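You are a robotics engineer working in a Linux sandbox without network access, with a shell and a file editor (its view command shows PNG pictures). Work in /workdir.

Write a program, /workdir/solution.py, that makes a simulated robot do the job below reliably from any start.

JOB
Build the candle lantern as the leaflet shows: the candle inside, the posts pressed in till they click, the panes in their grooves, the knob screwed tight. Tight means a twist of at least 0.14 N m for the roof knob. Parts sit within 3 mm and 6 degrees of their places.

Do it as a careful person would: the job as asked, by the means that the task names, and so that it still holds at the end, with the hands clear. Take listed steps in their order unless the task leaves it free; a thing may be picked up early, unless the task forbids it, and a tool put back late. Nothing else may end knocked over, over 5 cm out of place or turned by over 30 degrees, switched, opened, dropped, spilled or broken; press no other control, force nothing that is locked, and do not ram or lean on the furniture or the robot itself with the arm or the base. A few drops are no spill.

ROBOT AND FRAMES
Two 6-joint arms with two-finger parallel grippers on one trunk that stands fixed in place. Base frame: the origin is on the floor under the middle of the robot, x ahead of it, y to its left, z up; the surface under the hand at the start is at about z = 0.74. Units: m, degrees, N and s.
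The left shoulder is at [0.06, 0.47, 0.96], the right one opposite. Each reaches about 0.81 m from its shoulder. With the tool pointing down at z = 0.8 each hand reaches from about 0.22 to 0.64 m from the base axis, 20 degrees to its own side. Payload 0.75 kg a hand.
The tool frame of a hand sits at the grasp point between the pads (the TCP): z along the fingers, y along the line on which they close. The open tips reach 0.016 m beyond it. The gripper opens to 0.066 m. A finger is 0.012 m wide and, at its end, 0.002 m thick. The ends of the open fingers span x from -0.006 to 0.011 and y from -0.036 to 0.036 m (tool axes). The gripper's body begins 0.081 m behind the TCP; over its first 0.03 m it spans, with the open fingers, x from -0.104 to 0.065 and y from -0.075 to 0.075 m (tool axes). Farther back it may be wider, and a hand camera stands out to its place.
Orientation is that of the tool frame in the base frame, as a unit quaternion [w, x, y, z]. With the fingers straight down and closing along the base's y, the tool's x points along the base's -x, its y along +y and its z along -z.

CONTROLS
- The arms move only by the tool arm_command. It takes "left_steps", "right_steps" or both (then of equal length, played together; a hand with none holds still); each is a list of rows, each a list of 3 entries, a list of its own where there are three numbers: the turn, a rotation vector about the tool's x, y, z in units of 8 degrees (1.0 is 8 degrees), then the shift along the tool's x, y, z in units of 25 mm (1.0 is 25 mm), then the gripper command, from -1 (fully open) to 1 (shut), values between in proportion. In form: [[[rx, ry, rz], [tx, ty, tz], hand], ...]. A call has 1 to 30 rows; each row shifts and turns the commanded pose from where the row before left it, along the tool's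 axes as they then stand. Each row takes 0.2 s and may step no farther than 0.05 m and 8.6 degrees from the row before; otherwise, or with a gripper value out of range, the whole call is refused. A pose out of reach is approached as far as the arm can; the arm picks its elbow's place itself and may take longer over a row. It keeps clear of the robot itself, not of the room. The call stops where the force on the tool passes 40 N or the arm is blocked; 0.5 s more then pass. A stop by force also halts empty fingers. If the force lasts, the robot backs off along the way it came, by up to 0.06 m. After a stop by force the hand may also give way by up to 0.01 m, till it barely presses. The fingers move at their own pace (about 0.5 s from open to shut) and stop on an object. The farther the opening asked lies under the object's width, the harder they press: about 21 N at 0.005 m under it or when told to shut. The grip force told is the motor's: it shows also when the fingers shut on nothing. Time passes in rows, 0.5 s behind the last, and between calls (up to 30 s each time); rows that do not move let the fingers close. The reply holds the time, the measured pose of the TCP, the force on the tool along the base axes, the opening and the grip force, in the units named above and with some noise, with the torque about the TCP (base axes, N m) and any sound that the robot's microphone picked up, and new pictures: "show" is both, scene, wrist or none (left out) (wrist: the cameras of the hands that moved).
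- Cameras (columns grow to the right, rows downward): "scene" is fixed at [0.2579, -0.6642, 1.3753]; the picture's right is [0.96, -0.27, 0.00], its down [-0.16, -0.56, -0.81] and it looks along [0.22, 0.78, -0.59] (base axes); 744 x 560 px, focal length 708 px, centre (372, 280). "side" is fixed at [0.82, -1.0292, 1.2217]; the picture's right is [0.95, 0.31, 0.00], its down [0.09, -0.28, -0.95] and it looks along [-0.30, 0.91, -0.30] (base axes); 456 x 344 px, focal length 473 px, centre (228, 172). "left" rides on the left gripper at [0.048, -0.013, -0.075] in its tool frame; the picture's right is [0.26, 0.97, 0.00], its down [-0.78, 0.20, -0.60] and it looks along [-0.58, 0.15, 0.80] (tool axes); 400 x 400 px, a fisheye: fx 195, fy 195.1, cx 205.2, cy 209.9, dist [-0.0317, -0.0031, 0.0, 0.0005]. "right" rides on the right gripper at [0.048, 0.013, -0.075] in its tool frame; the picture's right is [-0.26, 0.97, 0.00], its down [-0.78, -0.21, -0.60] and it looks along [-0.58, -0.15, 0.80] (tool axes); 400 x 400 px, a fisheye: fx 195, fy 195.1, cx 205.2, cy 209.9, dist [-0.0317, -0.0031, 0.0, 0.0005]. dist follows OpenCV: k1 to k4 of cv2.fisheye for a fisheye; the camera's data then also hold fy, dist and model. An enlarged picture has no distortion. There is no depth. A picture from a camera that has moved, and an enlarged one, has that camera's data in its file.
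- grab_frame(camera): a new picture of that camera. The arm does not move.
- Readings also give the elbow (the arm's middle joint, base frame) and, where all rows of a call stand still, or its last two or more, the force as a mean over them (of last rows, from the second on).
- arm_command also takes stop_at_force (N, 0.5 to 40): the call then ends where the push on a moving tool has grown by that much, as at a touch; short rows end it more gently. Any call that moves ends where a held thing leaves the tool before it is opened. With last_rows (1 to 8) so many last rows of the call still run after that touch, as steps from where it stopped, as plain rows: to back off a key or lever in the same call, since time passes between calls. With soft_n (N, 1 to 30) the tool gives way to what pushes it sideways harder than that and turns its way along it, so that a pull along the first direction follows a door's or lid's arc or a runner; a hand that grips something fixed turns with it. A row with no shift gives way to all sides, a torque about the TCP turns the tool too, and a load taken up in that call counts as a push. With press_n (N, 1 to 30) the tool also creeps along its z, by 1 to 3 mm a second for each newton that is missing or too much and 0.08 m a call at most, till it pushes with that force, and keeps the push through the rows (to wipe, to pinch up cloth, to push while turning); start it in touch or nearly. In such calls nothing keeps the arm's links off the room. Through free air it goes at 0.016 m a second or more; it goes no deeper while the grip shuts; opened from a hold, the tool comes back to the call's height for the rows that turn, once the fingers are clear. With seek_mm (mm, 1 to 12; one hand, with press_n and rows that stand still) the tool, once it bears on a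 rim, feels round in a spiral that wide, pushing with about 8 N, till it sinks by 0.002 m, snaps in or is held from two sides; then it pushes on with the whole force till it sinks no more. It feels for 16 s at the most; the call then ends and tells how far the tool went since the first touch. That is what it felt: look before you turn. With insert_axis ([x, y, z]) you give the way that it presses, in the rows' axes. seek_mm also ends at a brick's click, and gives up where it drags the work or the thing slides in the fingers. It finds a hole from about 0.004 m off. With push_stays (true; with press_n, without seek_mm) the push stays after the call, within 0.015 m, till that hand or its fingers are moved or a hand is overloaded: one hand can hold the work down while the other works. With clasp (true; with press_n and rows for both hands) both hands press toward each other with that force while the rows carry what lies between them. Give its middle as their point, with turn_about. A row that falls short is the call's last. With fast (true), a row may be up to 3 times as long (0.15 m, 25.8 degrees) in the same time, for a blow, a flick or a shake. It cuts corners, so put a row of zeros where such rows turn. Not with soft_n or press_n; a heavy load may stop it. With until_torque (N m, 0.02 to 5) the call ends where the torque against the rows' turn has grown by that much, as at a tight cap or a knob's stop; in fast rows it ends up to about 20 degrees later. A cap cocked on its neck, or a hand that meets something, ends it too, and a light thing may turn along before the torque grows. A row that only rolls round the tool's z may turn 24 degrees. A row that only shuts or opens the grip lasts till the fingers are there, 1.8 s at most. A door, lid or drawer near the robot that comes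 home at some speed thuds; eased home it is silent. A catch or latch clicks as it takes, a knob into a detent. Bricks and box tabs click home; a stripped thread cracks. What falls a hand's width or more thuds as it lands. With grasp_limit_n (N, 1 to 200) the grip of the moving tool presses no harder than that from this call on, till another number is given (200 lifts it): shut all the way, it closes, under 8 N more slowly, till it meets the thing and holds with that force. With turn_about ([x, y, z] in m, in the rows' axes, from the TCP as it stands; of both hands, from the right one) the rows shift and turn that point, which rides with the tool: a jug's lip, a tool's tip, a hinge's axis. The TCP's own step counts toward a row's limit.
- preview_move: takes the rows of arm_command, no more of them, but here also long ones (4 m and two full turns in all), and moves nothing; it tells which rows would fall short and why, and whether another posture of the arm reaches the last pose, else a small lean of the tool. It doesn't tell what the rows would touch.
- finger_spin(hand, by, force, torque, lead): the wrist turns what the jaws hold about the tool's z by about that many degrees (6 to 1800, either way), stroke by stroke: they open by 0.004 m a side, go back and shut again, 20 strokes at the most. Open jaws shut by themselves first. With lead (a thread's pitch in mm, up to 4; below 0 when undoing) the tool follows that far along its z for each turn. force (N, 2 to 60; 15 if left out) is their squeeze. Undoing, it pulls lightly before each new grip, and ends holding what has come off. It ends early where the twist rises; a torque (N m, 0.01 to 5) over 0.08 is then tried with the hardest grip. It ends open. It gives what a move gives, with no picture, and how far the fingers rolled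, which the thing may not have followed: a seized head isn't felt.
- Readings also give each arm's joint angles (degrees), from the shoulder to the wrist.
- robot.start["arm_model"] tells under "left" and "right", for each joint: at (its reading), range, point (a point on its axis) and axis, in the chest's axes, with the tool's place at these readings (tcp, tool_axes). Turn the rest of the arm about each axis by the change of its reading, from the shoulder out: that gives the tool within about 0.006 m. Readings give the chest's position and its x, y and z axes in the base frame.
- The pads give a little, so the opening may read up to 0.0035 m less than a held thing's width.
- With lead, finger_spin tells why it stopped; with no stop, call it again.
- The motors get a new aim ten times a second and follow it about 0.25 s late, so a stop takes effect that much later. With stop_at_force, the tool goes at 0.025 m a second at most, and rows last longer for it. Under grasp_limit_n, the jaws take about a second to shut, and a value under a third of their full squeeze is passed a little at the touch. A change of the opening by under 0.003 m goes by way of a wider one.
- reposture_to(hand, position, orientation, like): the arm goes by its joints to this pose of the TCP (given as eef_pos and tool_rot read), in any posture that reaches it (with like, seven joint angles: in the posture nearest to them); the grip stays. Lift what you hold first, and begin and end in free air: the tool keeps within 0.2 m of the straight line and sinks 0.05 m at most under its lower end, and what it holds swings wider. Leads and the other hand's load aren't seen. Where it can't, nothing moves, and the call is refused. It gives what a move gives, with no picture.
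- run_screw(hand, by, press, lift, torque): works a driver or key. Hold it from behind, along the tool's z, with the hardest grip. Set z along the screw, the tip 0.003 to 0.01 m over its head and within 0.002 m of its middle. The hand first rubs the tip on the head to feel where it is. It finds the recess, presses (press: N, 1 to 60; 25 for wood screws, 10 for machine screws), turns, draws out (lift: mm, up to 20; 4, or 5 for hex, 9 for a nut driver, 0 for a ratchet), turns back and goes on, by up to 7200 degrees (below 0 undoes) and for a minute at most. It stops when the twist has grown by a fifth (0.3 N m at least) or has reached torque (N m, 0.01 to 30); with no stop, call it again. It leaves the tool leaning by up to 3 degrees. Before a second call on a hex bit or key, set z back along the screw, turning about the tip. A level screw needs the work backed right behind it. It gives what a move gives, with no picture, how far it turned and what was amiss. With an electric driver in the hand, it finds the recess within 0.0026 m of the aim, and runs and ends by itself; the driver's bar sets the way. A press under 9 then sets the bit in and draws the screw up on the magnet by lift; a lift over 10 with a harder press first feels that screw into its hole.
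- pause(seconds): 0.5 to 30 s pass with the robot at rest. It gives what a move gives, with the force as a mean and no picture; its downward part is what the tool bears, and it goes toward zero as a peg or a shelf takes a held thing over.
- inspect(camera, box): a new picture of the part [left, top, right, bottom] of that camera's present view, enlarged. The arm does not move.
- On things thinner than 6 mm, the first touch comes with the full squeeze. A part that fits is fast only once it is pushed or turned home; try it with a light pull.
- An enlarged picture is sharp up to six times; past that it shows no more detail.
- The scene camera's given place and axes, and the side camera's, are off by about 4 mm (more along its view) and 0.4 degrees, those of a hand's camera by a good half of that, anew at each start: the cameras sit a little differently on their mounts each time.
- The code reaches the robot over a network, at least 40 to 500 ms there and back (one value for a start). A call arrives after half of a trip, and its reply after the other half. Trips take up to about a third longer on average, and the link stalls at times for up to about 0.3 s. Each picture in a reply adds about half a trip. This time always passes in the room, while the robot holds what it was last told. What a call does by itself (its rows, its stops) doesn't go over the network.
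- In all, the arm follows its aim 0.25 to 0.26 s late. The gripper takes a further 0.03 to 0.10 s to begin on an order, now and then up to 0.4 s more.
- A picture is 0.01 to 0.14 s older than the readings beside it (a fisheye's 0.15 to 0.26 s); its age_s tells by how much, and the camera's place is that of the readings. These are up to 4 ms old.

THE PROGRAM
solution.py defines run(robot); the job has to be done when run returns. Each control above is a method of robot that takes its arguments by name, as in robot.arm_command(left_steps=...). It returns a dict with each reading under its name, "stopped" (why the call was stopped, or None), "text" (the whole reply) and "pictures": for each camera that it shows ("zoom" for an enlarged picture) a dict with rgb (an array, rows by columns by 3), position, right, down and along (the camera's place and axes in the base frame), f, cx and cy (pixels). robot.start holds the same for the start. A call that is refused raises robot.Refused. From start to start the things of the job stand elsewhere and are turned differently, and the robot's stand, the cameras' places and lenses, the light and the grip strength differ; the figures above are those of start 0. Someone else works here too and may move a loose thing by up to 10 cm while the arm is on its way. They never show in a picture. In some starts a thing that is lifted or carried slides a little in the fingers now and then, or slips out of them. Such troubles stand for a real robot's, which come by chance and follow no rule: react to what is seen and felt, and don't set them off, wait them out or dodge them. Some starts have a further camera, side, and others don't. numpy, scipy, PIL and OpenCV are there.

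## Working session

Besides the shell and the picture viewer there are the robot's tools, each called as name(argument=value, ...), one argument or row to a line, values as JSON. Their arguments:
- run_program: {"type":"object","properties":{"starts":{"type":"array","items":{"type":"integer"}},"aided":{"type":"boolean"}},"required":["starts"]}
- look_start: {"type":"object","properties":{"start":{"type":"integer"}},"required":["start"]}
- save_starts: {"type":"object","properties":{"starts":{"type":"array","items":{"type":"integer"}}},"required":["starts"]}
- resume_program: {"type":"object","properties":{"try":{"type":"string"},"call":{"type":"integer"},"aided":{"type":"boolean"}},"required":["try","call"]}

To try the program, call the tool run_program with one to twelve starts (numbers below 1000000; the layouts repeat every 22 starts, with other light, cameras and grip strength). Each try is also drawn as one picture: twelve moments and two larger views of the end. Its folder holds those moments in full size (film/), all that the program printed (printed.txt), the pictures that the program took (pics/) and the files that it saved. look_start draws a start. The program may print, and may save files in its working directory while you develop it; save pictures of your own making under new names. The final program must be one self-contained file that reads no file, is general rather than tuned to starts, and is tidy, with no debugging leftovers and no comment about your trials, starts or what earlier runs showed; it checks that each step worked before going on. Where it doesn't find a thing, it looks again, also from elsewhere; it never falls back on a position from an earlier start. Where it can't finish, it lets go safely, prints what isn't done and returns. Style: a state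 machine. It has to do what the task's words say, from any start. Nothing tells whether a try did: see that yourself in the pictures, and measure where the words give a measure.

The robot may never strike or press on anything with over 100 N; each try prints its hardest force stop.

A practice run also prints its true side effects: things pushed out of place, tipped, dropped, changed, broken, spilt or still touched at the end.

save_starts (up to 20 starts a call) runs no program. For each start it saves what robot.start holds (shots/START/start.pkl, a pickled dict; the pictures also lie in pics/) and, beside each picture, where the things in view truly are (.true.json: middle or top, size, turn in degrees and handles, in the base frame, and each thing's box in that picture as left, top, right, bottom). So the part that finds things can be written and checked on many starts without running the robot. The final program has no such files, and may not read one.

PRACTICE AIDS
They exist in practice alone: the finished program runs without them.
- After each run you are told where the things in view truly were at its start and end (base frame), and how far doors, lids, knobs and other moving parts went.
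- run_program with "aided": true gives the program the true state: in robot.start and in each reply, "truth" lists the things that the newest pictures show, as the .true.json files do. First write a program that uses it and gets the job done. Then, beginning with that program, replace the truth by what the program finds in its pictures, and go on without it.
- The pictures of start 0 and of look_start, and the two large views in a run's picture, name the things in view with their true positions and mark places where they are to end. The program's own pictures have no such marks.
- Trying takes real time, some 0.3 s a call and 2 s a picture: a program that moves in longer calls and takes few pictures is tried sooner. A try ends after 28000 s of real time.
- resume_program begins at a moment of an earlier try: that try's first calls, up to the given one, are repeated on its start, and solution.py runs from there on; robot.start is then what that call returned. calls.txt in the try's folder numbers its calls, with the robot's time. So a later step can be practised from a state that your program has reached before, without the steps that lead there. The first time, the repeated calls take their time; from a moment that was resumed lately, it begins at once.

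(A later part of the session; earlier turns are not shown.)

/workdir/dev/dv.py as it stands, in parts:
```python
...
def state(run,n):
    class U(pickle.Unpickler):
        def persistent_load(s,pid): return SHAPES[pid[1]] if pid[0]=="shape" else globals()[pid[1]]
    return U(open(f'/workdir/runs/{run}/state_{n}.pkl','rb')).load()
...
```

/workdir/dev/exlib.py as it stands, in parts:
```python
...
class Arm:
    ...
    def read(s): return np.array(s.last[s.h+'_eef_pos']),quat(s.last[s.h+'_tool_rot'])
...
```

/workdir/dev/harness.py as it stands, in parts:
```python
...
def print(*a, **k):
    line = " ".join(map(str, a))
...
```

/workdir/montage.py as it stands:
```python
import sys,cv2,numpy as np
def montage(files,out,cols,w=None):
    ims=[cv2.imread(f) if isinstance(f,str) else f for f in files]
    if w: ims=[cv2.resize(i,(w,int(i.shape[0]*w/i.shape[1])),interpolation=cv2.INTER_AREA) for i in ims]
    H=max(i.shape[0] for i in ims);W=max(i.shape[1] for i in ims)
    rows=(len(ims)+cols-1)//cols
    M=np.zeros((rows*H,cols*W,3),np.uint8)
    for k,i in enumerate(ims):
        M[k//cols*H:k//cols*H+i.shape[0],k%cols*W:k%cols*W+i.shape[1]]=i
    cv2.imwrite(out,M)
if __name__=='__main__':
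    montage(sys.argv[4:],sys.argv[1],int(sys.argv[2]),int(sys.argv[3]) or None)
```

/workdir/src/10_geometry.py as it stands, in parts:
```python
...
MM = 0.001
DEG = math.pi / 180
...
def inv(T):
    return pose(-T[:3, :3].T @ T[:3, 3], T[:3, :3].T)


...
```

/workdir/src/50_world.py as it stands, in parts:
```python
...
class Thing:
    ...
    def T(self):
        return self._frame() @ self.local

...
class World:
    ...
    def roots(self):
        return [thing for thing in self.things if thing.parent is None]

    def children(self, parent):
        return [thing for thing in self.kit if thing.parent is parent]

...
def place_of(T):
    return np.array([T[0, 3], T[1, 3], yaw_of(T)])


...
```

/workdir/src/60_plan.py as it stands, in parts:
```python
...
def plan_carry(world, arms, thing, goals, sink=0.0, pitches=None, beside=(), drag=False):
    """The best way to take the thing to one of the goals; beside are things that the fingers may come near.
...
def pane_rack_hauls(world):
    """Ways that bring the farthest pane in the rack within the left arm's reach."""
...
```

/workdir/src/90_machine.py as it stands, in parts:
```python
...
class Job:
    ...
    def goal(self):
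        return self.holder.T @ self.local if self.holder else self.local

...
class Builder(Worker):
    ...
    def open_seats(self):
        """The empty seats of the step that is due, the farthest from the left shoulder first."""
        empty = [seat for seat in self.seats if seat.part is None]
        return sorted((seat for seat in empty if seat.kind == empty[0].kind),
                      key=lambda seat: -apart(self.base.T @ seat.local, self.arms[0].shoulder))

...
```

```bash
cd /workdir && sed -n '/^== state.*/,$p' runs/032_start7/log.txt | grep -B12 -A3 "^release: the socket" | grep -v "^--" | cut -c1-150; grep -B3 -A8 "^decide: no way" runs/032_start7/log.txt | cut -c1-150; awk '/plan pane seat/{n++} n==3' runs/032_start7/log.txt | grep -vE "^--|others" | head -24 | cut -c1-150; echo ==8;  sed -n '/plan roof seat/,$p' runs/032_start8/log.txt | grep -vE "^--|others|hold|slid" | head -12 | cut -c1-150; grep -B5 -A7 "^fetch: the left" runs/032_start8/log.txt | cut -c1-150
```

```text
  track socket 0.84 0.69 146 [ 1.71 -0.76 -0.02] [-0.01  0.    0.69]
  others base 0.86/0.68/184/1, frame 0.99/0.79/163/1, post rack 0.87/0.67/556/2, pane rack 0.84/0.55/284/3, candle 1.00/0.79/15/1, knob 0.82/0.31/106/
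  pinch socket miss [-0.4 -1.1 -0.2] opening 45.0
  hold 0.94 0.69 127 [-0.39  1.36 -0.79] [-0.01 -0.5  -0.  ] 45.0
  hold 0.78 0.66 127 [-0.22  1.49  0.06] [-0.04 -0.24  0.  ] 45.0
   slid? 0.75 0.66 [-0.23  1.41  0.54] [-0.06 -1.27  0.  ]
  lower 0.0 push 4: [ 0.52 -1.1   0.2 ] [-0.35  0.07  0.04] [3.2 2.2 9.6] 45.0
  track socket 0.54 0.66 140 [-0.11 -1.38 -0.03] [ 0.01 -0.01  3.23]
release: the socket is not where it was
== state 55 recover t=147.1 cpu=31
  review base 0.69 1465 [-0.07  0.03 -0.16] [-0.02  0.01 -0.06]
  review frame 0.69 1654 [-0.04 -0.06 -0.03] [0.02 0.01 0.05]
  track base 0.92 0.57 814 [-0.38 -0.32  0.24] [-0.01 -0.06  0.03]
  seated 0.94 124 [ 0.55 -1.59 -1.15] [-1.4  -0.48 -0.62] match 0.54
== state 455 decide t=769.9 cpu=79
decide: no way found to go on with the pane
== state 456 recover t=769.9 cpu=79
  review base 0.53 3841 [ 0.3  -0.07 -0.03] [-0.02 -0.01  0.11]
  review frame 0.67 1543 [-0.15 -0.06 -0.07] [-0.    0.01  0.02]
  review roof 0.65 2264 [-0.02  0.21 -0.38] [-0.01 -0.    0.09]
  review post rack 0.63 429 [ 0.71  0.03 -0.16] [ 0.02 -0.   -0.13]
  review pane rack 0.59 1751 [ 1.05  1.24 -0.21] [-0.03 -0.04  0.49]
  review knob 0.57 794 [-0.26 -0.08 -0.19] [-0. -0. -0.]
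== state 476 decide t=810.9 cpu=80
  plan pane seat 0.1 left [622.1 155.9 831.5] yaw -91.9 lean [ -1.2 -36.8] -> [284.6 -29.2 849.5] yaw -95.8 lean [ -3.7 -36.6]
  track pane rack 0.98 0.54 154 [-1.64  0.14  0.74] [-0.01  0.01 -0.31]
  pinch pane miss [2.  0.1 8.4] opening 2.1
  hold 0.98 0.61 167 [ 1.52  0.3  -0.01] [ 0.03 -0.1   0.37] 2.1
  track base 0.88 0.58 1537 [ 0.88 -0.02  1.  ] [-0.01 -0.2  -0.25]
  hold 0.77 0.57 322 [ 0.94  0.85 -0.65] [-0.    0.31  0.51] 2.1
   slid? 0.73 0.5 [ 1.94  0.38 -5.68] [-0.34  1.58 -0.5 ]
  track base 0.9 0.61 1629 [-0.53  0.14  0.93] [-0.03 -0.14  0.17]
  hold 0.93 0.57 338 [ 1.87  0.91 -0.86] [-0.16 -0.11  0.14] 2.1
  aligned 0.43 [0.29 0.08 0.38] off [ -0.11   0.28 107.62] [-0.09 -0.02  0.06]
  lower 91.0 push None: [-0.06 -0.07 90.56] [ 0.13 -0.18  0.1 ] [ 1.4 -0.8 -2.1] 2.1
  track base 0.89 0.6 1641 [-0.02 -0.3   0.82] [-0.04 -0.18 -0.06]
  hold 0.97 0.61 305 [ 1.64  0.57 -0.93] [-0.18 -0.17  0.27] 2.1
  entered [-0.04  0.08 90.75] [ 0.03 -0.11  0.06]
  lower 51.0 push None: [-0.49 -0.04 51.25] [ 0.13 -0.14  0.08] [0.4 1.9 0.1] 2.1
  lower 2.0 push None: [-1.    0.45  3.57] [ 0.08  0.04 -0.12] [-0.9  2.3  1. ] 2.1
  lower 0.0 push None: [-0.76  0.23  3.43] [ 0.09 -0.05  0.14] [-2.5  5.5  3.1] 2.1
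  lower 0.0 push 5: [-1.5   0.07  3.47] [0.06 0.37 0.31] [-2.   5.  16.8] 2.1
  track base 0.88 0.59 1601 [-0.86  0.6   0.83] [ 0.01 -0.07 -0.04]
  hold 0.85 0.56 327 [ 2.01 -0.2  -0.68] [0.23 0.22 0.12] 2.1
  track base 0.9 0.59 1587 [ 0.96 -0.33  0.87] [-0.03 -0.14  0.08]
  hold 0.94 0.58 329 [ 0.89  1.05 -1.58] [-0.02  0.3   0.23] 2.1
  aligned 0.67 [ 0.94 -0.24 -0.54] off [  0.14   0.96 108.54] [-0.01 -0.09 -0.46]
  lower 91.0 push None: [ 0.28  0.77 87.85] [ 0.05 -0.26  0.06] [ 1.  -1.3 -2.7] 2.1
==8
  plan roof seat 0.71 right [613.8 -160.6 792.9] yaw 45.4 lean [20.1 20.4] -> [410.8 52.3 923.9] yaw 42.6 lean [21.1 19.4]
  track roof 0.88 0.69 286 [-0.94  0.67  0.16] [-0.03  0.01 -0.03]
  pinch roof miss [-0.5  0.2  0.2] opening 32.8
  track base 0.73 0.57 192 [0.68 0.94 0.02] [-0.    0.03  1.27]
  track base 0.82 0.58 182 [-0.18  0.4   0.01] [-0.    0.02  0.21]
  aligned 0.78 [-0.1   0.13 -0.57] off [ 0.1  -0.12 13.57] [-0.05  0.02 -0.08]
  lower 0.0 push None: [0.66 2.77 7.16] [ 1.07 -0.24 -0.4 ] [4.7 8.6 5.4] 32.8
  lower 0.0 push 7: [0.75 3.14 6.91] [ 1.34 -0.36 -0.69] [ 2.6  6.3 14.7] 32.7
  track base 0.81 0.59 193 [-0.12  0.1   0.01] [-0.    0.03  0.01]
  track base 0.84 0.59 182 [ 0.29 -0.34  0.01] [-0.    0.02 -0.02]
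  aligned 0.63 [-0.4   0.18 -0.14] off [ 0.4  -0.17 13.14] [ 0.02 -0.02 -0.1 ]
  lower 0.0 push None: [0.53 0.82 6.07] [ 0.5  -0.05 -0.3 ] [0.2 1.5 4.3] 32.7
  plan knob seat 0.36 left [284.9 33.6 762.5] yaw 0.0 lean [0. 0.] -> [412.8 54.1 948.5] yaw -45.0 lean [0. 0.]
  track knob 0.95 0.7 98 [-0.29 -1.85 -0.01] [-0. -0. -0.]
  others base 0.87/0.60/174/1
  pinch knob miss [-0.3 -0.7  0.1] opening 26.0
   #466 arm_command: stopped in row 9 (left hand): the held thing left the tool; the commanded pose is now the measured one
fetch: the left arm stopped in row 9 (left hand): the held thing left the tool; the commanded pose is now the measured one
== state 466 recover t=782.0 cpu=40
  !!TRUTH knob d=6 dz=-27 tilt=0 at [0.282, 0.028, 0.751]
  review base 0.54 4694 [0.69 1.01 0.14] [ 0.01 -0.12  0.35]
  review post rack 0.65 250 [0.9  0.07 0.07] [-0.01  0.01  0.42]
  review pane rack 0.61 1045 [ 1.15  1.56 -0.03] [ 0.04 -0.04  0.02]
  search knob 0.55/0.35 [289.0 25.5 740.0] yaw 0.0 lean [0. 0.]
== state 487 decide t=826.5 cpu=42
```

```bash
cd /workdir && python3 - <<'E'
exec(open('dev/dv.py').read())
ims=[]
for run,lo,hi in (('032_start16',473,483),('032_start6',434,444),('032_start8',0,0)):
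    fs=[f for f in sorted(glob.glob(f'runs/{run}/pics/*.png')) if ('left' in f or 'right' in f)]
    cs=[l.split() for l in open(f'runs/{run}/calls.txt') if l[0].isdigit()]
    print(run,len(fs),[os.path.basename(f) for f in fs[-3:]])
E
grep -n "grab_frame" runs/032_start16/calls.txt | awk -F: '$1>470 && $1<495' | cut -c1-120; ls runs/032_start16/pics | awk -F_ '$1>470 && $1<600' | grep png | tr '\n' ' '
```

```text
032_start16 126 ['677_right.png', '680_right.png', '685_right.png']
032_start6 108 ['527_left.png', '530_left.png', '533_left.png']
032_start8 122 ['595_left.png', '600_left.png', '606_left.png']
472:472 798.5 s grab_frame
474:474 804.4 s grab_frame
476:476 806.2 s grab_frame
480:480 810.9 s grab_frame
482:482 812.5 s grab_frame
486:486 819.2 s grab_frame
488:488 821.0 s grab_frame
474_left.png 475_scene.png 479_right.png 484_right.png 486_right.png 489_right.png 501_right.png 502_scene.png 504_right.png 511_right.png 513_right.png 515_right.png 519_right.png 521_right.png 525_right.png 527_right.png 536_right.png 538_right.png 545_right.png 552_right.png 563_right.png 565_right.png 575_scene.png 577_right.png 581_right.png 584_right.png 591_right.png 597_scene.png 599_right.png 
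```

```bash
cd /workdir && cat >> dev/dv.py <<'E'
def machine():
    g=globals();src=''.join(l for l in open('/workdir/src/90_machine.py') if not l.rstrip().endswith('#D'));exec(compile(src,'90','exec'),g)
def pics(run,cam=None):
    """pictures in order of the calls that took them"""
    return [f for f in sorted(glob.glob(f'/workdir/runs/{run}/pics/*.png')) if cam is None or cam in os.path.basename(f)]
E
grep -E "drag|plan (pane|knob|roof|socket|candle)" runs/032_start7/log.txt | grep -v "^--" | cut -c1-140; python3 - <<'E'
exec(open('dev/dv.py').read());machine()
import re
ns=sorted(int(re.findall(r'_(\d+)\.pkl',f)[0]) for f in glob.glob('runs/032_start7/state_*.pkl'))
for n in ns:
    w=state('032_start7',n)
    if w.open_seats() and w.open_seats()[0].kind=='pane': break
W=w.world;print(n,[(t.kind,np.round(place_of(t.T),3)) for t in W.roots()])
for h in pane_rack_hauls(W)[:8]:
    cs=[plan_carry(W,w.arms,p,[h.goal@inv(h.thing.T)@p.T],beside=h.blockers,drag=True) for p in W.children(h.thing)]
    print(np.round((h.way[-1]-h.way[0])/(MM,MM,DEG)),round(h.cost,2),[b.kind for b in h.blockers],[c and round(c.merit,2) for c in cs])
E
```

```text
  plan socket table 0.91 right [287.5 -66.0 764.8] yaw 54.4 lean [5.8 8.1] -> [565.3 -237.2 764.8] yaw 14.4 lean [9.6 2.5]
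  drag base [-79.002   -1.6832 -15.    ] merit 0.92 right [0.0 -44.9 36.5] yaw 0.0 lean [0. 0.]
  dragged, off [ 9.6055 -3.9826 -3.5317]
  drag base [-9.6055  3.9826  0.    ] merit 1.0 right [-44.9 0.0 36.5] yaw 0.0 lean [0. 0.]
  dragged, off [ 7.7411 -5.0315 -0.101 ]
  drag base [-7.7411  5.0315  0.    ] merit 1.0 right [-44.9 0.0 36.5] yaw 0.0 lean [0. 0.]
  dragged, off [ 7.1735 -5.5267 -0.0771]
  drag base [-7.1735  5.5267  0.    ] merit 1.0 right [-44.9 0.0 36.5] yaw 0.0 lean [0. 0.]
  dragged, off [ 7.7214 -5.8474 -0.1637]
  drag base [-7.7214  5.8474  0.    ] merit 1.0 right [-44.9 0.0 36.5] yaw 0.0 lean [0. 0.]
  dragged, off [ 7.8912 -5.9604 -0.1535]
  drag base [-7.8912  5.9604  0.    ] merit 1.0 right [-44.9 0.0 36.5] yaw 0.0 lean [0. 0.]
  dragged, off [ 7.7655 -5.8801 -0.1361]
  drag base [-7.7655  5.8801  0.    ] merit 1.0 right [-44.9 0.0 36.5] yaw 0.0 lean [0. 0.]
  dragged, off [ 7.8488 -6.1669 -0.0204]
  drag base [-17.8488   6.1669  15.    ] merit 1.0 right [-44.9 0.0 36.5] yaw 0.0 lean [0. 0.]
  dragged, off [ 9.126  -9.3752 -5.2299]
  plan socket seat 0.91 right [565.9 -236.7 764.8] yaw 27.2 lean [8.8 4.5] -> [327.9 -21.1 784.8] yaw 54.0 lean [5.8 8.1]
  plan candle seat 1.0 right [311.0 -196.3 784.0] yaw 0.0 lean [0. 0.] -> [329.7 -18.6 807.0] yaw -90.0 lean [0. 0.]
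  plan pane seat 0.26 left [542.3 166.2 831.7] yaw -91.9 lean [ -1.  -28.6] -> [332.2 -64.2 849.7] yaw -6.1 lean [28.5 -3. ]
  plan pane seat 0.56 left [581.7 164.9 831.9] yaw -91.8 lean [ -0.6 -19.6] -> [372.4 -30.5 849.9] yaw -95.9 lean [ -2.  -19.5]
  plan pane seat 0.1 left [622.1 155.9 831.5] yaw -91.9 lean [ -1.2 -36.8] -> [284.6 -29.2 849.5] yaw -95.8 lean [ -3.7 -36.6]
387 [('base', array([ 0.33 , -0.02 , -0.106])), ('frame', array([ 0.45 , -0.197,  0.082])), ('roof', array([ 0.609, -0.079,  1.239])), ('post rack', array([0.362, 0.164, 0.975])), ('pane rack', array([0.603, 0.171, 1.537])), ('knob', array([ 0.614,  0.074, -0.109]))]
[-36.   6.  21.] 2.11 [] [None, np.float64(0.15), np.float64(0.36), np.float64(0.54)]
[-30.  18.  21.] 2.19 [] [None, np.float64(0.15), np.float64(0.36), np.float64(0.54)]
[-36.  -0.  21.] 2.23 [] [None, np.float64(0.15), np.float64(0.36), np.float64(0.54)]
[-30.  12.  21.] 2.27 [] [None, np.float64(0.15), np.float64(0.36), np.float64(0.54)]
[-36.   6.  18.] 2.36 [] [None, np.float64(0.15), np.float64(0.36), np.float64(0.54)]
[-30.   6.  21.] 2.37 [] [None, np.float64(0.15), np.float64(0.36), np.float64(0.54)]
[-36.  -6.  21.] 2.37 [] [None, np.float64(0.15), np.float64(0.36), np.float64(0.54)]
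[-24.  24.  21.] 2.42 [] [None, np.float64(0.15), np.float64(0.36), np.float64(0.54)]
```

```bash
cd /workdir && python3 montage.py tmp/a.png 4 400 runs/032_start16/pics/{484,486,489,504}_right.png runs/032_start16/pics/502_scene.png runs/032_start16/pics/575_scene.png runs/032_start4/v00{1,2}.jpg 2>&1 | tail -1; ls runs/032_start4/*.jpg
```

```text
AttributeError: 'NoneType' object has no attribute 'shape'
runs/032_start4/v001.jpg
```

```bash
cd /workdir && python3 montage.py tmp/a.png 4 450 runs/032_start16/pics/{484,486,489,504}_right.png runs/032_start16/pics/502_scene.png runs/032_start16/pics/575_scene.png runs/032_start4/v001.jpg runs/032_start4/film/09*.png
```

```text
(no output)
```

View /workdir/tmp/a.png

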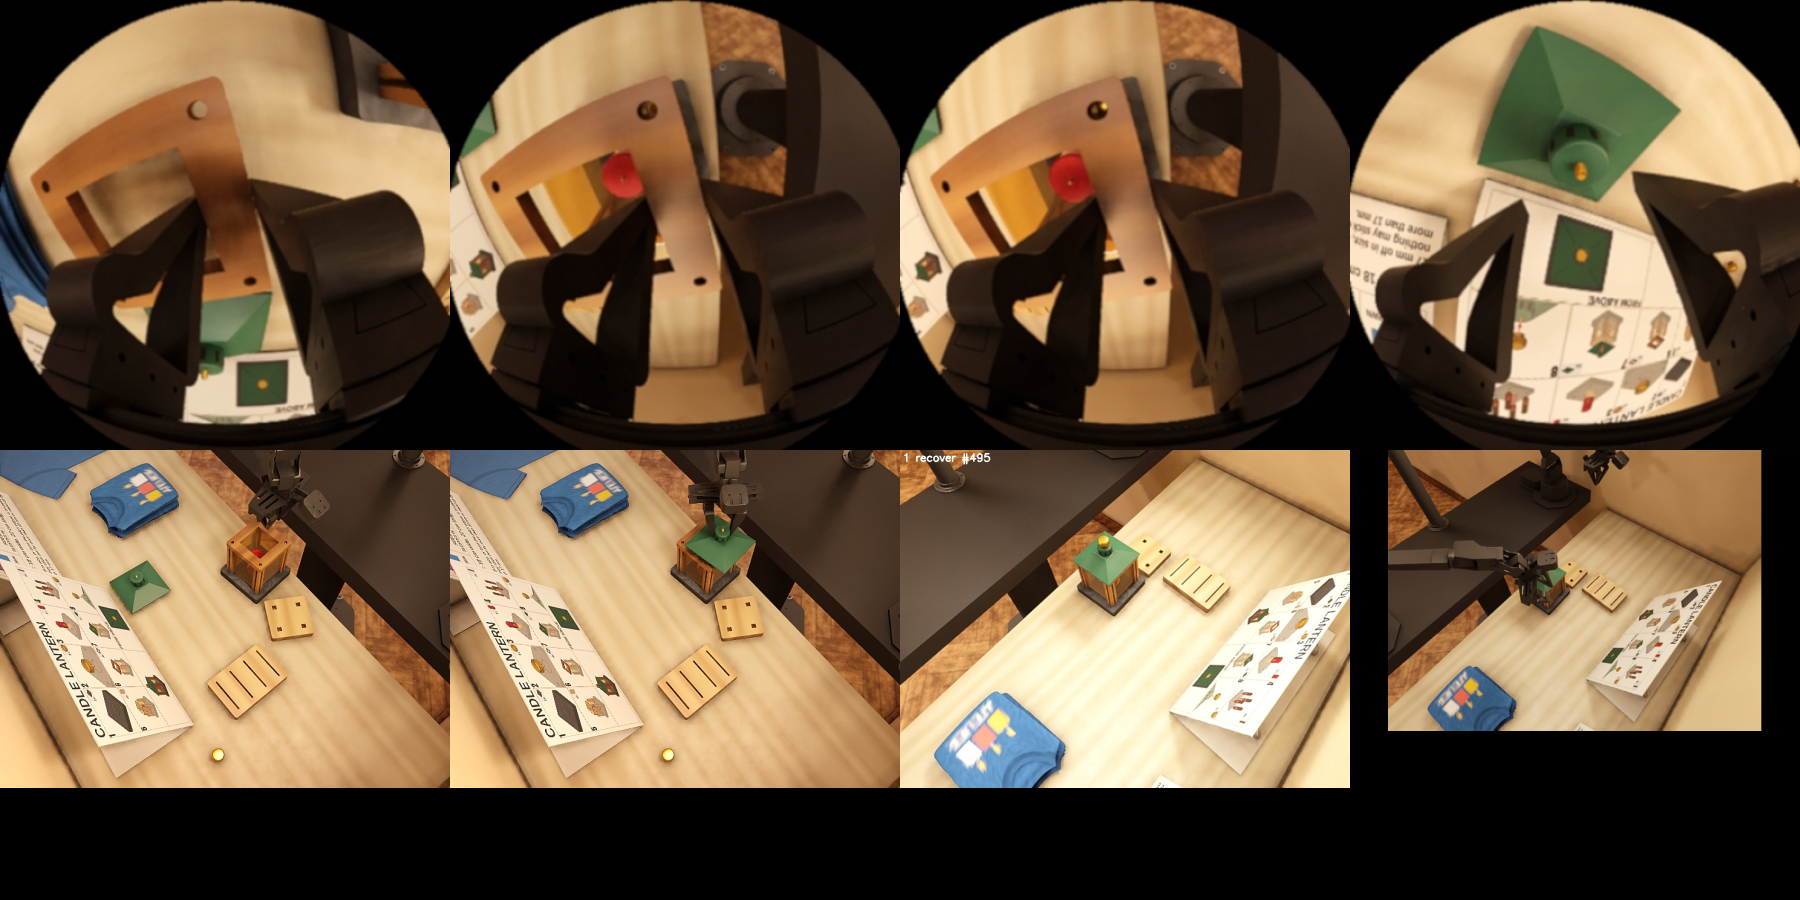

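```bash
cd /workdir && python3 montage.py tmp/a.png 4 400 runs/032_start16/pics/{513,515,521,565}_right.png; grep "track base" runs/032_start16/log.txt | tail -42 | awk '{printf "%s/%s %s | ", $4,$5,$NF}'
```

```text
0.53/1108 -0.01] | 0.6/660 ] | 0.53/1467 0.14] | 0.52/1406 0.09] | 0.54/1334 -0.13] | 0.55/815 -0.05] | 0.53/165 -0.01] | 0.53/150 0.07] | 0.52/287 -0.14] | 0.64/114 0.06] | 0.63/101 2.33] | 0.62/68 1.33] | 0.68/34 -0.18] | 0.66/35 0.15] | 0.59/82 0.78] | 0.67/35 -0.48] | 0.64/143 1.89] | 0.65/38 -1.29] | 0.67/43 -0.71] | 0.69/82 0.77] | 0.66/33 -1.] | 0.71/86 0.7] | 0.64/38 -1.18] | 0.66/32 0.01] | 0.75/68 -0.2] | 0.7/51 -0.33] | 0.65/33 -2.08] | 0.75/72 0.32] | 0.76/114 1.86] | 0.66/37 -1.99] | 0.7/31 -0.55] | 0.64/30 0.29] | 0.65/32 -0.05] | 0.74/75 0.45] | 0.68/30 -1.16] | 0.66/33 0.24] | 0.62/34 -0.17] | 0.71/64 1.23] | 0.64/40 -0.75] | 0.69/57 -7.55] | 0.84/31 -1.23] | 0.81/32 0.09] | 
```

View /workdir/tmp/a.png

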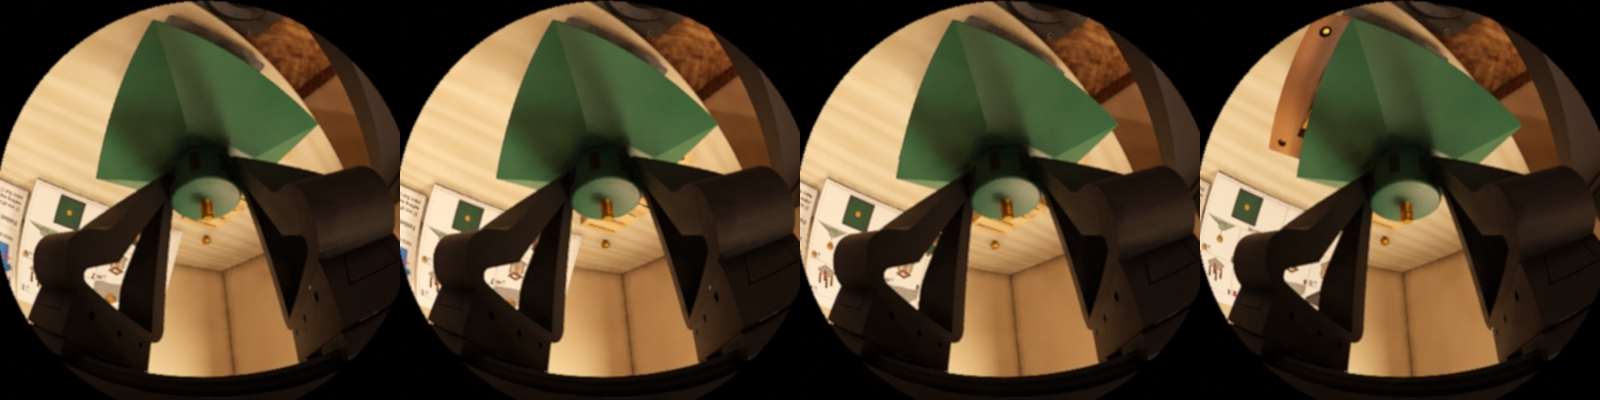

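```bash
cd /workdir && for s in 15 3 5 8; do echo == $s; grep -E "stroke|  knob |tighten idle" runs/032_start$s/log.txt | tail -7 | sed 's/\[[^]]*\] *$//' | cut -c1-200; grep "tighten idle" runs/032_start$s/log.txt | cut -c1-260; done; python3 - <<'E'
import re,glob,collections
for f in sorted(glob.glob('/workdir/runs/032_*/log.txt')):
    kind=None;c=collections.Counter();n=collections.Counter();y=collections.defaultdict(list)
    for l in open(f):
        m=re.match(r'  plan (\w+) (\w+) \S+ (\w+)',l)
        if m: kind=m[1];arm=m[3];n[kind]+=m[2]=='seat';seat=m[2]=='seat'
        if l.startswith('-- insert') and seat: c[kind]+=1
        m=re.match(r'  hold \S+ \S+ \d+ \[ *(\S+) +(\S+) +(\S+?) *\]',l)
        if m and kind in('post','candle','knob','roof','socket'): y[arm].append(float(m[2]))
    print(f[18:26],{k:c[k]-n[k] for k in c if c[k]>n[k]},{a:round(sorted(v)[len(v)//2],2) for a,v in y.items()})
E
```

```text
== 15
  stroke False q5 160 0.01 [-0.1 -1.  -0.2] 25.8
  knob 0.95 0.7 105 [0.07 0.03 1.88] 
  stroke False q5 159 0.02 [ 0.5 -1.9 -0.3] 26.3
  knob 0.96 0.71 104 [-0.01  0.11  0.99] 
  stroke True q5 115 0.0 [-7.   8.6 -0.6] 26.1
  knob 0.93 0.7 101 [-0.05 -0.06  0.14] 
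  tighten idle 0.031 
  tighten idle 0.031 [0.0, 0.07, 0.14, 0.15, 0.21, 0.19]
== 3
  stroke False q5 159 0.06 [ 2.1 -4.   2.1] 25.8
  knob 0.96 0.71 104 [0.   0.2  1.65] 
  stroke False q5 159 0.04 [ 2.  -3.7  1.6] 26.6
  knob 0.94 0.69 105 [0.01 0.24 0.8 ] 
  stroke True q5 117 0.02 [ 3.5 -1.6  0.4] 25.1
  knob 0.96 0.71 106 [-0.06  0.14  0.02] 
  tighten idle 0.039 
  tighten idle 0.039 [0.0, 0.24, 0.19]
== 5
  stroke False q5 160 0.02 [ 5.7 -5.8  4.4] 25.9
  knob 0.92 0.71 104 [0.13 0.23 2.23] 
  stroke False q5 159 0.04 [ 2.  -2.5  0.1] 26.7
  knob 0.96 0.71 104 [0.14 0.17 1.41] 
  stroke True q5 134 -0.02 [ 4.1 -2.8  1.2] 24.6
  knob 0.94 0.7 100 [0.05 0.2  0.62] 
  tighten idle 0.008 
  tighten idle 0.008 [0.0, 0.02, 0.12, 0.13, 0.14, 0.17, 0.19, 0.23]
== 8
  stroke False q5 160 0.05 [ 3.9 -3.2 -0.4] 26.0
  knob 0.93 0.66 106 [ 0.1 -0.   2.3] 
  stroke False q5 159 0.03 [ 5.9 -7.6  1.8] 26.7
  knob 0.93 0.68 106 [ 0.1  -0.06  1.39] 
  stroke True q5 107 -0.08 [0.6 0.8 0.5] 24.9
  knob 0.97 0.66 105 [ 0.09 -0.1   0.91] 
  tighten idle 0.015 
  tighten idle 0.015 [0.0, 0.05, 0.21, 0.28]
start15/ {} {'left': 0.84, 'right': 1.17}
start16/ {'roof': 9} {'right': 0.38, 'left': -0.29}
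start3/l {} {'right': 1.04, 'left': 0.54}
start4/l {'post': 2} {'right': 0.94, 'left': 0.19}
start5/l {} {'left': 0.59, 'right': 1.02}
start6/l {'post': 1} {'left': -0.3, 'right': 0.21}
start7/l {'post': 1, 'pane': 8} {'right': 1.25, 'left': 0.67}
start8/l {'roof': 5} {'right': 0.0, 'left': -0.54}
```

```bash
cd /workdir && python3 - <<'E'
import re,glob,collections,numpy as np
L=[];H=[];S=collections.defaultdict(list);T=collections.defaultdict(list)
for f in sorted(glob.glob('runs/03[12]_*/log.txt')):
    kind=None
    for l in open(f):
        m=re.match(r'  plan (\w+)',l)
        if m: kind=m[1]
        if l.startswith('  others'):
            for k,a,b,c,d in re.findall(r'([a-z ]+) (\S+)/(\S+)/(\d+)/(\d+)',l[8:]): L.append((float(b),int(c),int(d),k.strip(),f[5:16]))
        m=re.match(r'  hold (\S+) (\S+) (\d+) \[(.*?)\] \[(.*?)\]',l)
        if m: H.append((kind,float(m[1]),float(m[2]),np.array(m[4].split(),float),np.array(m[5].split(),float),f[5:16]))
        m=re.match(r'  seated (\S+) (\d+) \[(.*?)\] \[(.*?)\] match (\S+)',l)
        if m: S[kind].append((float(m[5]),int(m[2]),np.abs(np.array(m[3].split(),float)).max(),np.abs(np.array(m[4].split(),float)).max()))
        m=re.match(r'  track ([a-z ]+) (\S+) (\S+) (\d+)',l)
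        if m: T[m[1]].append(float(m[3]))
print(len(L));print([x for x in sorted(L) if x[0]<.4 and x[1]>30])
for k in S: a=np.array(S[k]);print('seated',k,a.min(0)[:2],a.max(0)[2:])
for k in set(h[0] for h in H):
    a=[h for h in H if h[0]==k];print('hold',k,len(a),np.sort([h[2] for h in a])[:4],np.sort([np.abs(h[3]).max() for h in a])[-4:],np.sort([np.abs(h[4]).max() for h in a])[-3:])
print({k:np.sort(v)[:9].tolist() for k,v in T.items()})
E
```

```text
660
[(0.16, 94, 12, 'knob', '032_start16'), (0.19, 107, 7, 'knob', '031_start16'), (0.25, 107, 1, 'knob', '032_start16'), (0.25, 114, 1, 'knob', '031_start16'), (0.27, 111, 3, 'knob', '031_start16'), (0.27, 114, 0, 'knob', '031_start16'), (0.28, 114, 1, 'knob', '031_start16'), (0.28, 114, 2, 'knob', '031_start16'), (0.3, 107, 1, 'knob', '031_start7/'), (0.31, 44, 3, 'knob', '032_start16'), (0.31, 106, 4, 'knob', '032_start7/'), (0.31, 115, 3, 'knob', '032_start7/'), (0.32, 114, 3, 'knob', '031_start16'), (0.34, 38, 1, 'knob', '031_start3/'), (0.34, 96, 3, 'knob', '032_start8/'), (0.37, 44, 1, 'knob', '032_start8/'), (0.38, 96, 1, 'pane rack', '031_start15'), (0.39, 65, 7, 'knob', '032_start8/')]
seated socket [  0.72 117.  ] [2.2  1.65]
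seated candle [  0.64 113.  ] [3.04 1.24]
seated post [  0.51 147.  ] [1.84 1.88]
seated pane [ 0.49 77.  ] [1.59 1.7 ]
seated frame [  0.68 208.  ] [1.59 0.63]
seated roof [  0.63 275.  ] [2.26 2.92]
hold frame 21 [0.61 0.63 0.64 0.65] [1.42 1.54 3.19 4.27] [0.5  0.55 0.81]
hold knob 28 [0.44 0.45 0.45 0.47] [1.34 1.6  1.62 1.89] [0.17 0.21 0.3 ]
hold roof 67 [0.62 0.63 0.64 0.64] [2.26 2.33 2.48 2.65] [1.32 1.34 1.42]
hold candle 54 [0.55 0.59 0.6  0.62] [1.82 1.97 2.   2.45] [0.54 0.56 0.67]
hold socket 66 [0.56 0.59 0.6  0.62] [1.73 1.86 1.86 2.  ] [0.51 0.51 0.63]
hold pane 150 [0.3  0.37 0.41 0.48] [3.77 3.89 4.49 4.56] [1.95 2.58 2.66]
hold post 115 [0.57 0.58 0.6  0.61] [1.79 1.95 2.02 2.18] [1.2  1.94 2.09]
{'post rack': [0.55, 0.55, 0.55, 0.56, 0.57, 0.58, 0.59, 0.59, 0.6], 'candle': [0.19, 0.69, 0.69, 0.7, 0.7, 0.71, 0.71, 0.71, 0.72], 'knob': [0.55, 0.57, 0.58, 0.61, 0.61, 0.62, 0.63, 0.64, 0.65], 'base': [0.12, 0.14, 0.15, 0.18, 0.19, 0.2, 0.2, 0.21, 0.21], 'socket': [0.17, 0.58, 0.59, 0.61, 0.62, 0.62, 0.64, 0.64, 0.65], 'pane rack': [0.53, 0.53, 0.53, 0.53, 0.54, 0.54, 0.54, 0.55, 0.55], 'frame': [0.64, 0.71, 0.71, 0.72, 0.73, 0.74, 0.75], 'roof': [0.62, 0.68, 0.68, 0.69, 0.69, 0.7, 0.72]}
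```

```bash
cd /workdir && ls && wc -l src/* && cat build.py && cat dev/harness.py && cat dev/ed.py
```

```text
build.py
dev
montage.py
pics
runs
shots
solution.py
src
start0
tmp
  110 src/10_geometry.py
  270 src/20_shapes.py
  222 src/30_vision.py
  273 src/40_arm.py
  174 src/50_world.py
   60 src/55_find.py
  345 src/60_plan.py
  147 src/70_work.py
  374 src/90_machine.py
 1975 total
"""build.py [experiment.py [run_dir call]] : writes solution.py"""
import glob,sys,base64
s=''.join(open(f).read() for f in sorted(glob.glob('/workdir/src/*.py')))
if len(sys.argv)>1:
    s+=open('/workdir/dev/harness.py').read()
    if len(sys.argv)>2:
        s+="import base64\nSTATE=base64.b64decode(%r)\nCALL=%s\n"%(base64.b64encode(open(f'/workdir/runs/{sys.argv[2]}/state_{sys.argv[3]}.pkl','rb').read()),sys.argv[3])
    else: s+="STATE=None\nCALL=0\n"
    s+=open(sys.argv[1]).read()
if len(sys.argv)==1: s=''.join(l for l in s.splitlines(True) if not l.rstrip().endswith('#D'))
compile(s,'solution.py','exec')
open('/workdir/solution.py','w').write(s)


# ================================================================ DEV
import pickle, time, os, traceback
np.set_printoptions(precision=4, suppress=True, linewidth=200)
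class Counting:
    def __init__(s, r): s._r = r; s.start = r.start; s.n = 0; s.last = r.start; s.truth = {}; s.note(r.start)
    def note(s, out):
        if out.get("truth"): s.truth = out["truth"]
    def __getattr__(s, k):
        if k.startswith("_"): raise AttributeError(k)
        f = getattr(s._r, k)
        if k == "Refused": return f
        def g(**a):
            out = f(**a); s.n += 1; s.note(out)
            if "t" in out: s.last = out
            txt = out.get("text", "")
            extra = [l for l in txt.split("\n") if l and not l.startswith(("t:", "left_", "right_", "left joints", "right joints", "stops so far", "chest", "truth", "It is shown", "Shown", "Picture")) and k not in ("grab_frame", "inspect")]
            if extra: print("   #%d %s: %s" % (s.n, k, " | ".join(extra)[:400]))
            return out
        return g
NAMES = {'lantern base':'base','candle socket':'socket','red pillar candle':'candle','amber glass pane':'pane','top frame':'frame','lantern roof':'roof','lantern post':'post','roof knob':'knob','post rack':'post rack','pane rack':'pane rack'}
def things_of(t): return t["things"] if isinstance(t, dict) else t
def say_truth(rob, kind):
    rob.grab_frame(camera="scene")
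    for t in things_of(rob.truth):
        if NAMES.get(t["name"]) in kind: print("   TRUE", t["name"], t["centre"], t["yaw"], "tilt", t["tilt"], t["foot_top_z"])
def show(T): return f"[{T[0,3]*1000:.1f} {T[1,3]*1000:.1f} {T[2,3]*1000:.1f}] yaw {yaw_of(T)/DEG:.1f} lean {np.round(T[:2,2]/DEG,1)}"
def fmt(g): return f"{np.round(g[:3]*1000,2)} {np.round(g[3:]/DEG,2)}"
_pic = [0]
def overlay(view, items, tag, others=()):
    sc = 2 if view.width <= 400 else 1.2
    im = cv2.resize(view.rgb[:, :, ::-1], None, fx=sc, fy=sc, interpolation=cv2.INTER_CUBIC)
    for k, (g, T) in enumerate(items):
        for p in Outline(view, g, T, others).pixels:
            cv2.circle(im, tuple(np.rint(((p+.5)*sc-.5)*16).astype(int)), 14, [(255,255,0),(0,255,0),(255,0,255)][k%3], -1, cv2.LINE_AA, 4)
    _pic[0] += 1; cv2.putText(im, f"{_pic[0]} {tag}", (5, 22), 0, .7, (255, 255, 255), 2); cv2.imwrite(f"v{_pic[0]:03d}.jpg", im)
def snap(w, point, tag, r=0.05):
    v = w.scene.look(); z = w.scene.zoom(v, np.array(point) + np.array([[r,r,r],[-r,-r,-r],[r,-r,0],[-r,r,0]]))
    overlay(z, [], tag)
def dump(w, tag):
    objs = [w] + w.arms + [w.scene]; rob = w.robot
    for o in objs: o.robot = None
    class P(pickle.Pickler):
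        def persistent_id(s, o):
            if isinstance(o, Shape): return ("shape", next(k for k, v in SHAPES.items() if v is o))
            if isinstance(o, type) and globals().get(o.__name__) is o and o.__module__ == Shape.__module__: return ("class", o.__name__)
    with open(f"state_{rob.n}.pkl", "wb") as f: P(f).dump(w)
    for o in objs: o.robot = rob
    print(f"== state {rob.n} {tag} t={rob.last.get('t')} cpu={time.process_time():.0f}")
def undump(data, rob):
    import io
    class U(pickle.Unpickler):
        def persistent_load(s, pid): return SHAPES[pid[1]] if pid[0] == "shape" else globals()[pid[1]]
    w = U(io.BytesIO(data)).load()
    for o in [w] + w.arms + [w.scene]: o.robot = rob
    return w

def dev_others(w, view, thing):
    out = []
    for o in w.world.roots():
        if o is not thing.root:
            g, others = w.world.group(o); f = refine([view], g, o.T, ON_TABLE, others)
            if f.count: out.append(f"{o.kind} {f.support:.2f}/{f.match:.2f}/{f.count}/{apart(f.T, o.T)*1000:.0f}")
    print("  others", ", ".join(out))
def truth_list(rob): return [(NAMES[t["name"]], t) for t in things_of(rob.truth) if t["name"] in NAMES] if rob.truth else []
def dev_state(w, state):
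    rob = w.robot
    if state in ("decide", "recover"): dump(w, state)
    else: print(f"-- {state} #{rob.n} t={rob.last.get('t')}")
    if state in ("decide", "recover", "finish") and rob.truth and w.world.things:
        rob.grab_frame(camera="scene"); L = truth_list(rob); bad = []
        for t in w.world.things:
            c = [u for n, u in L if n == t.kind]
            if not c: continue
            mid = apply(t.T, t.shape.middle); u = min(c, key=lambda u: norm(np.array(u["centre"]) - mid))
            dz = u["foot_top_z"][0] + (0.012 if t.kind == "post" else 0) - t.T[2, 3]; d = norm(np.array(u["centre"][:2]) - mid[:2])
            if d > 0.013 or abs(dz) > 0.0014 or u["tilt"] > 3: bad.append(f"{t.kind} d={d*1000:.0f} dz={dz*1000:.0f} tilt={u['tilt']} at {u['centre']}")
        if bad: print("  !!TRUTH", "; ".join(bad))
def dev_snap(w, view): overlay(view, [], "recover #%d" % w.robot.n)
import builtins, sys
_log = []
def print(*a, **k):
    line = " ".join(map(str, a))
    with open("log.txt", "a") as f: f.write(line + "\n")
    if re.match(r"(\w+: |not |END|Trace)", line): _log.append(line.replace("; the commanded pose is now the measured one", "")[:110])
import re
def run(robot):
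    rob = Counting(robot)
    try:
        if STATE: rob.n = CALL; w = undump(STATE, rob); w.work(RESUME(w))
        else: w = Builder(rob); w.work()
    except Exception: print(traceback.format_exc()); _log.append(traceback.format_exc()[-300:])
    else: print("END troubles", w.troubles, "filled", sum(s.part is not None for s in w.seats), "calls", rob.n, "t", rob.last.get("t"), "cpu %.0f" % time.process_time())
    builtins.print("\n".join(_log[-5:]))
def RESUME(w): return "decide"
def sub(p,*pairs):
    p='/workdir/'+p;s=open(p).read()
    for a,b in zip(pairs[::2],pairs[1::2]):
        assert a in s,(p,a)
        s=s.replace(a,b)
    open(p,'w').write(s)
def cut(p,a,b,new):
    p='/workdir/'+p;s=open(p).read();i=s.index(a);j=s.index(b,i) if b else len(s);open(p,'w').write(s[:i]+new+s[j:])
```

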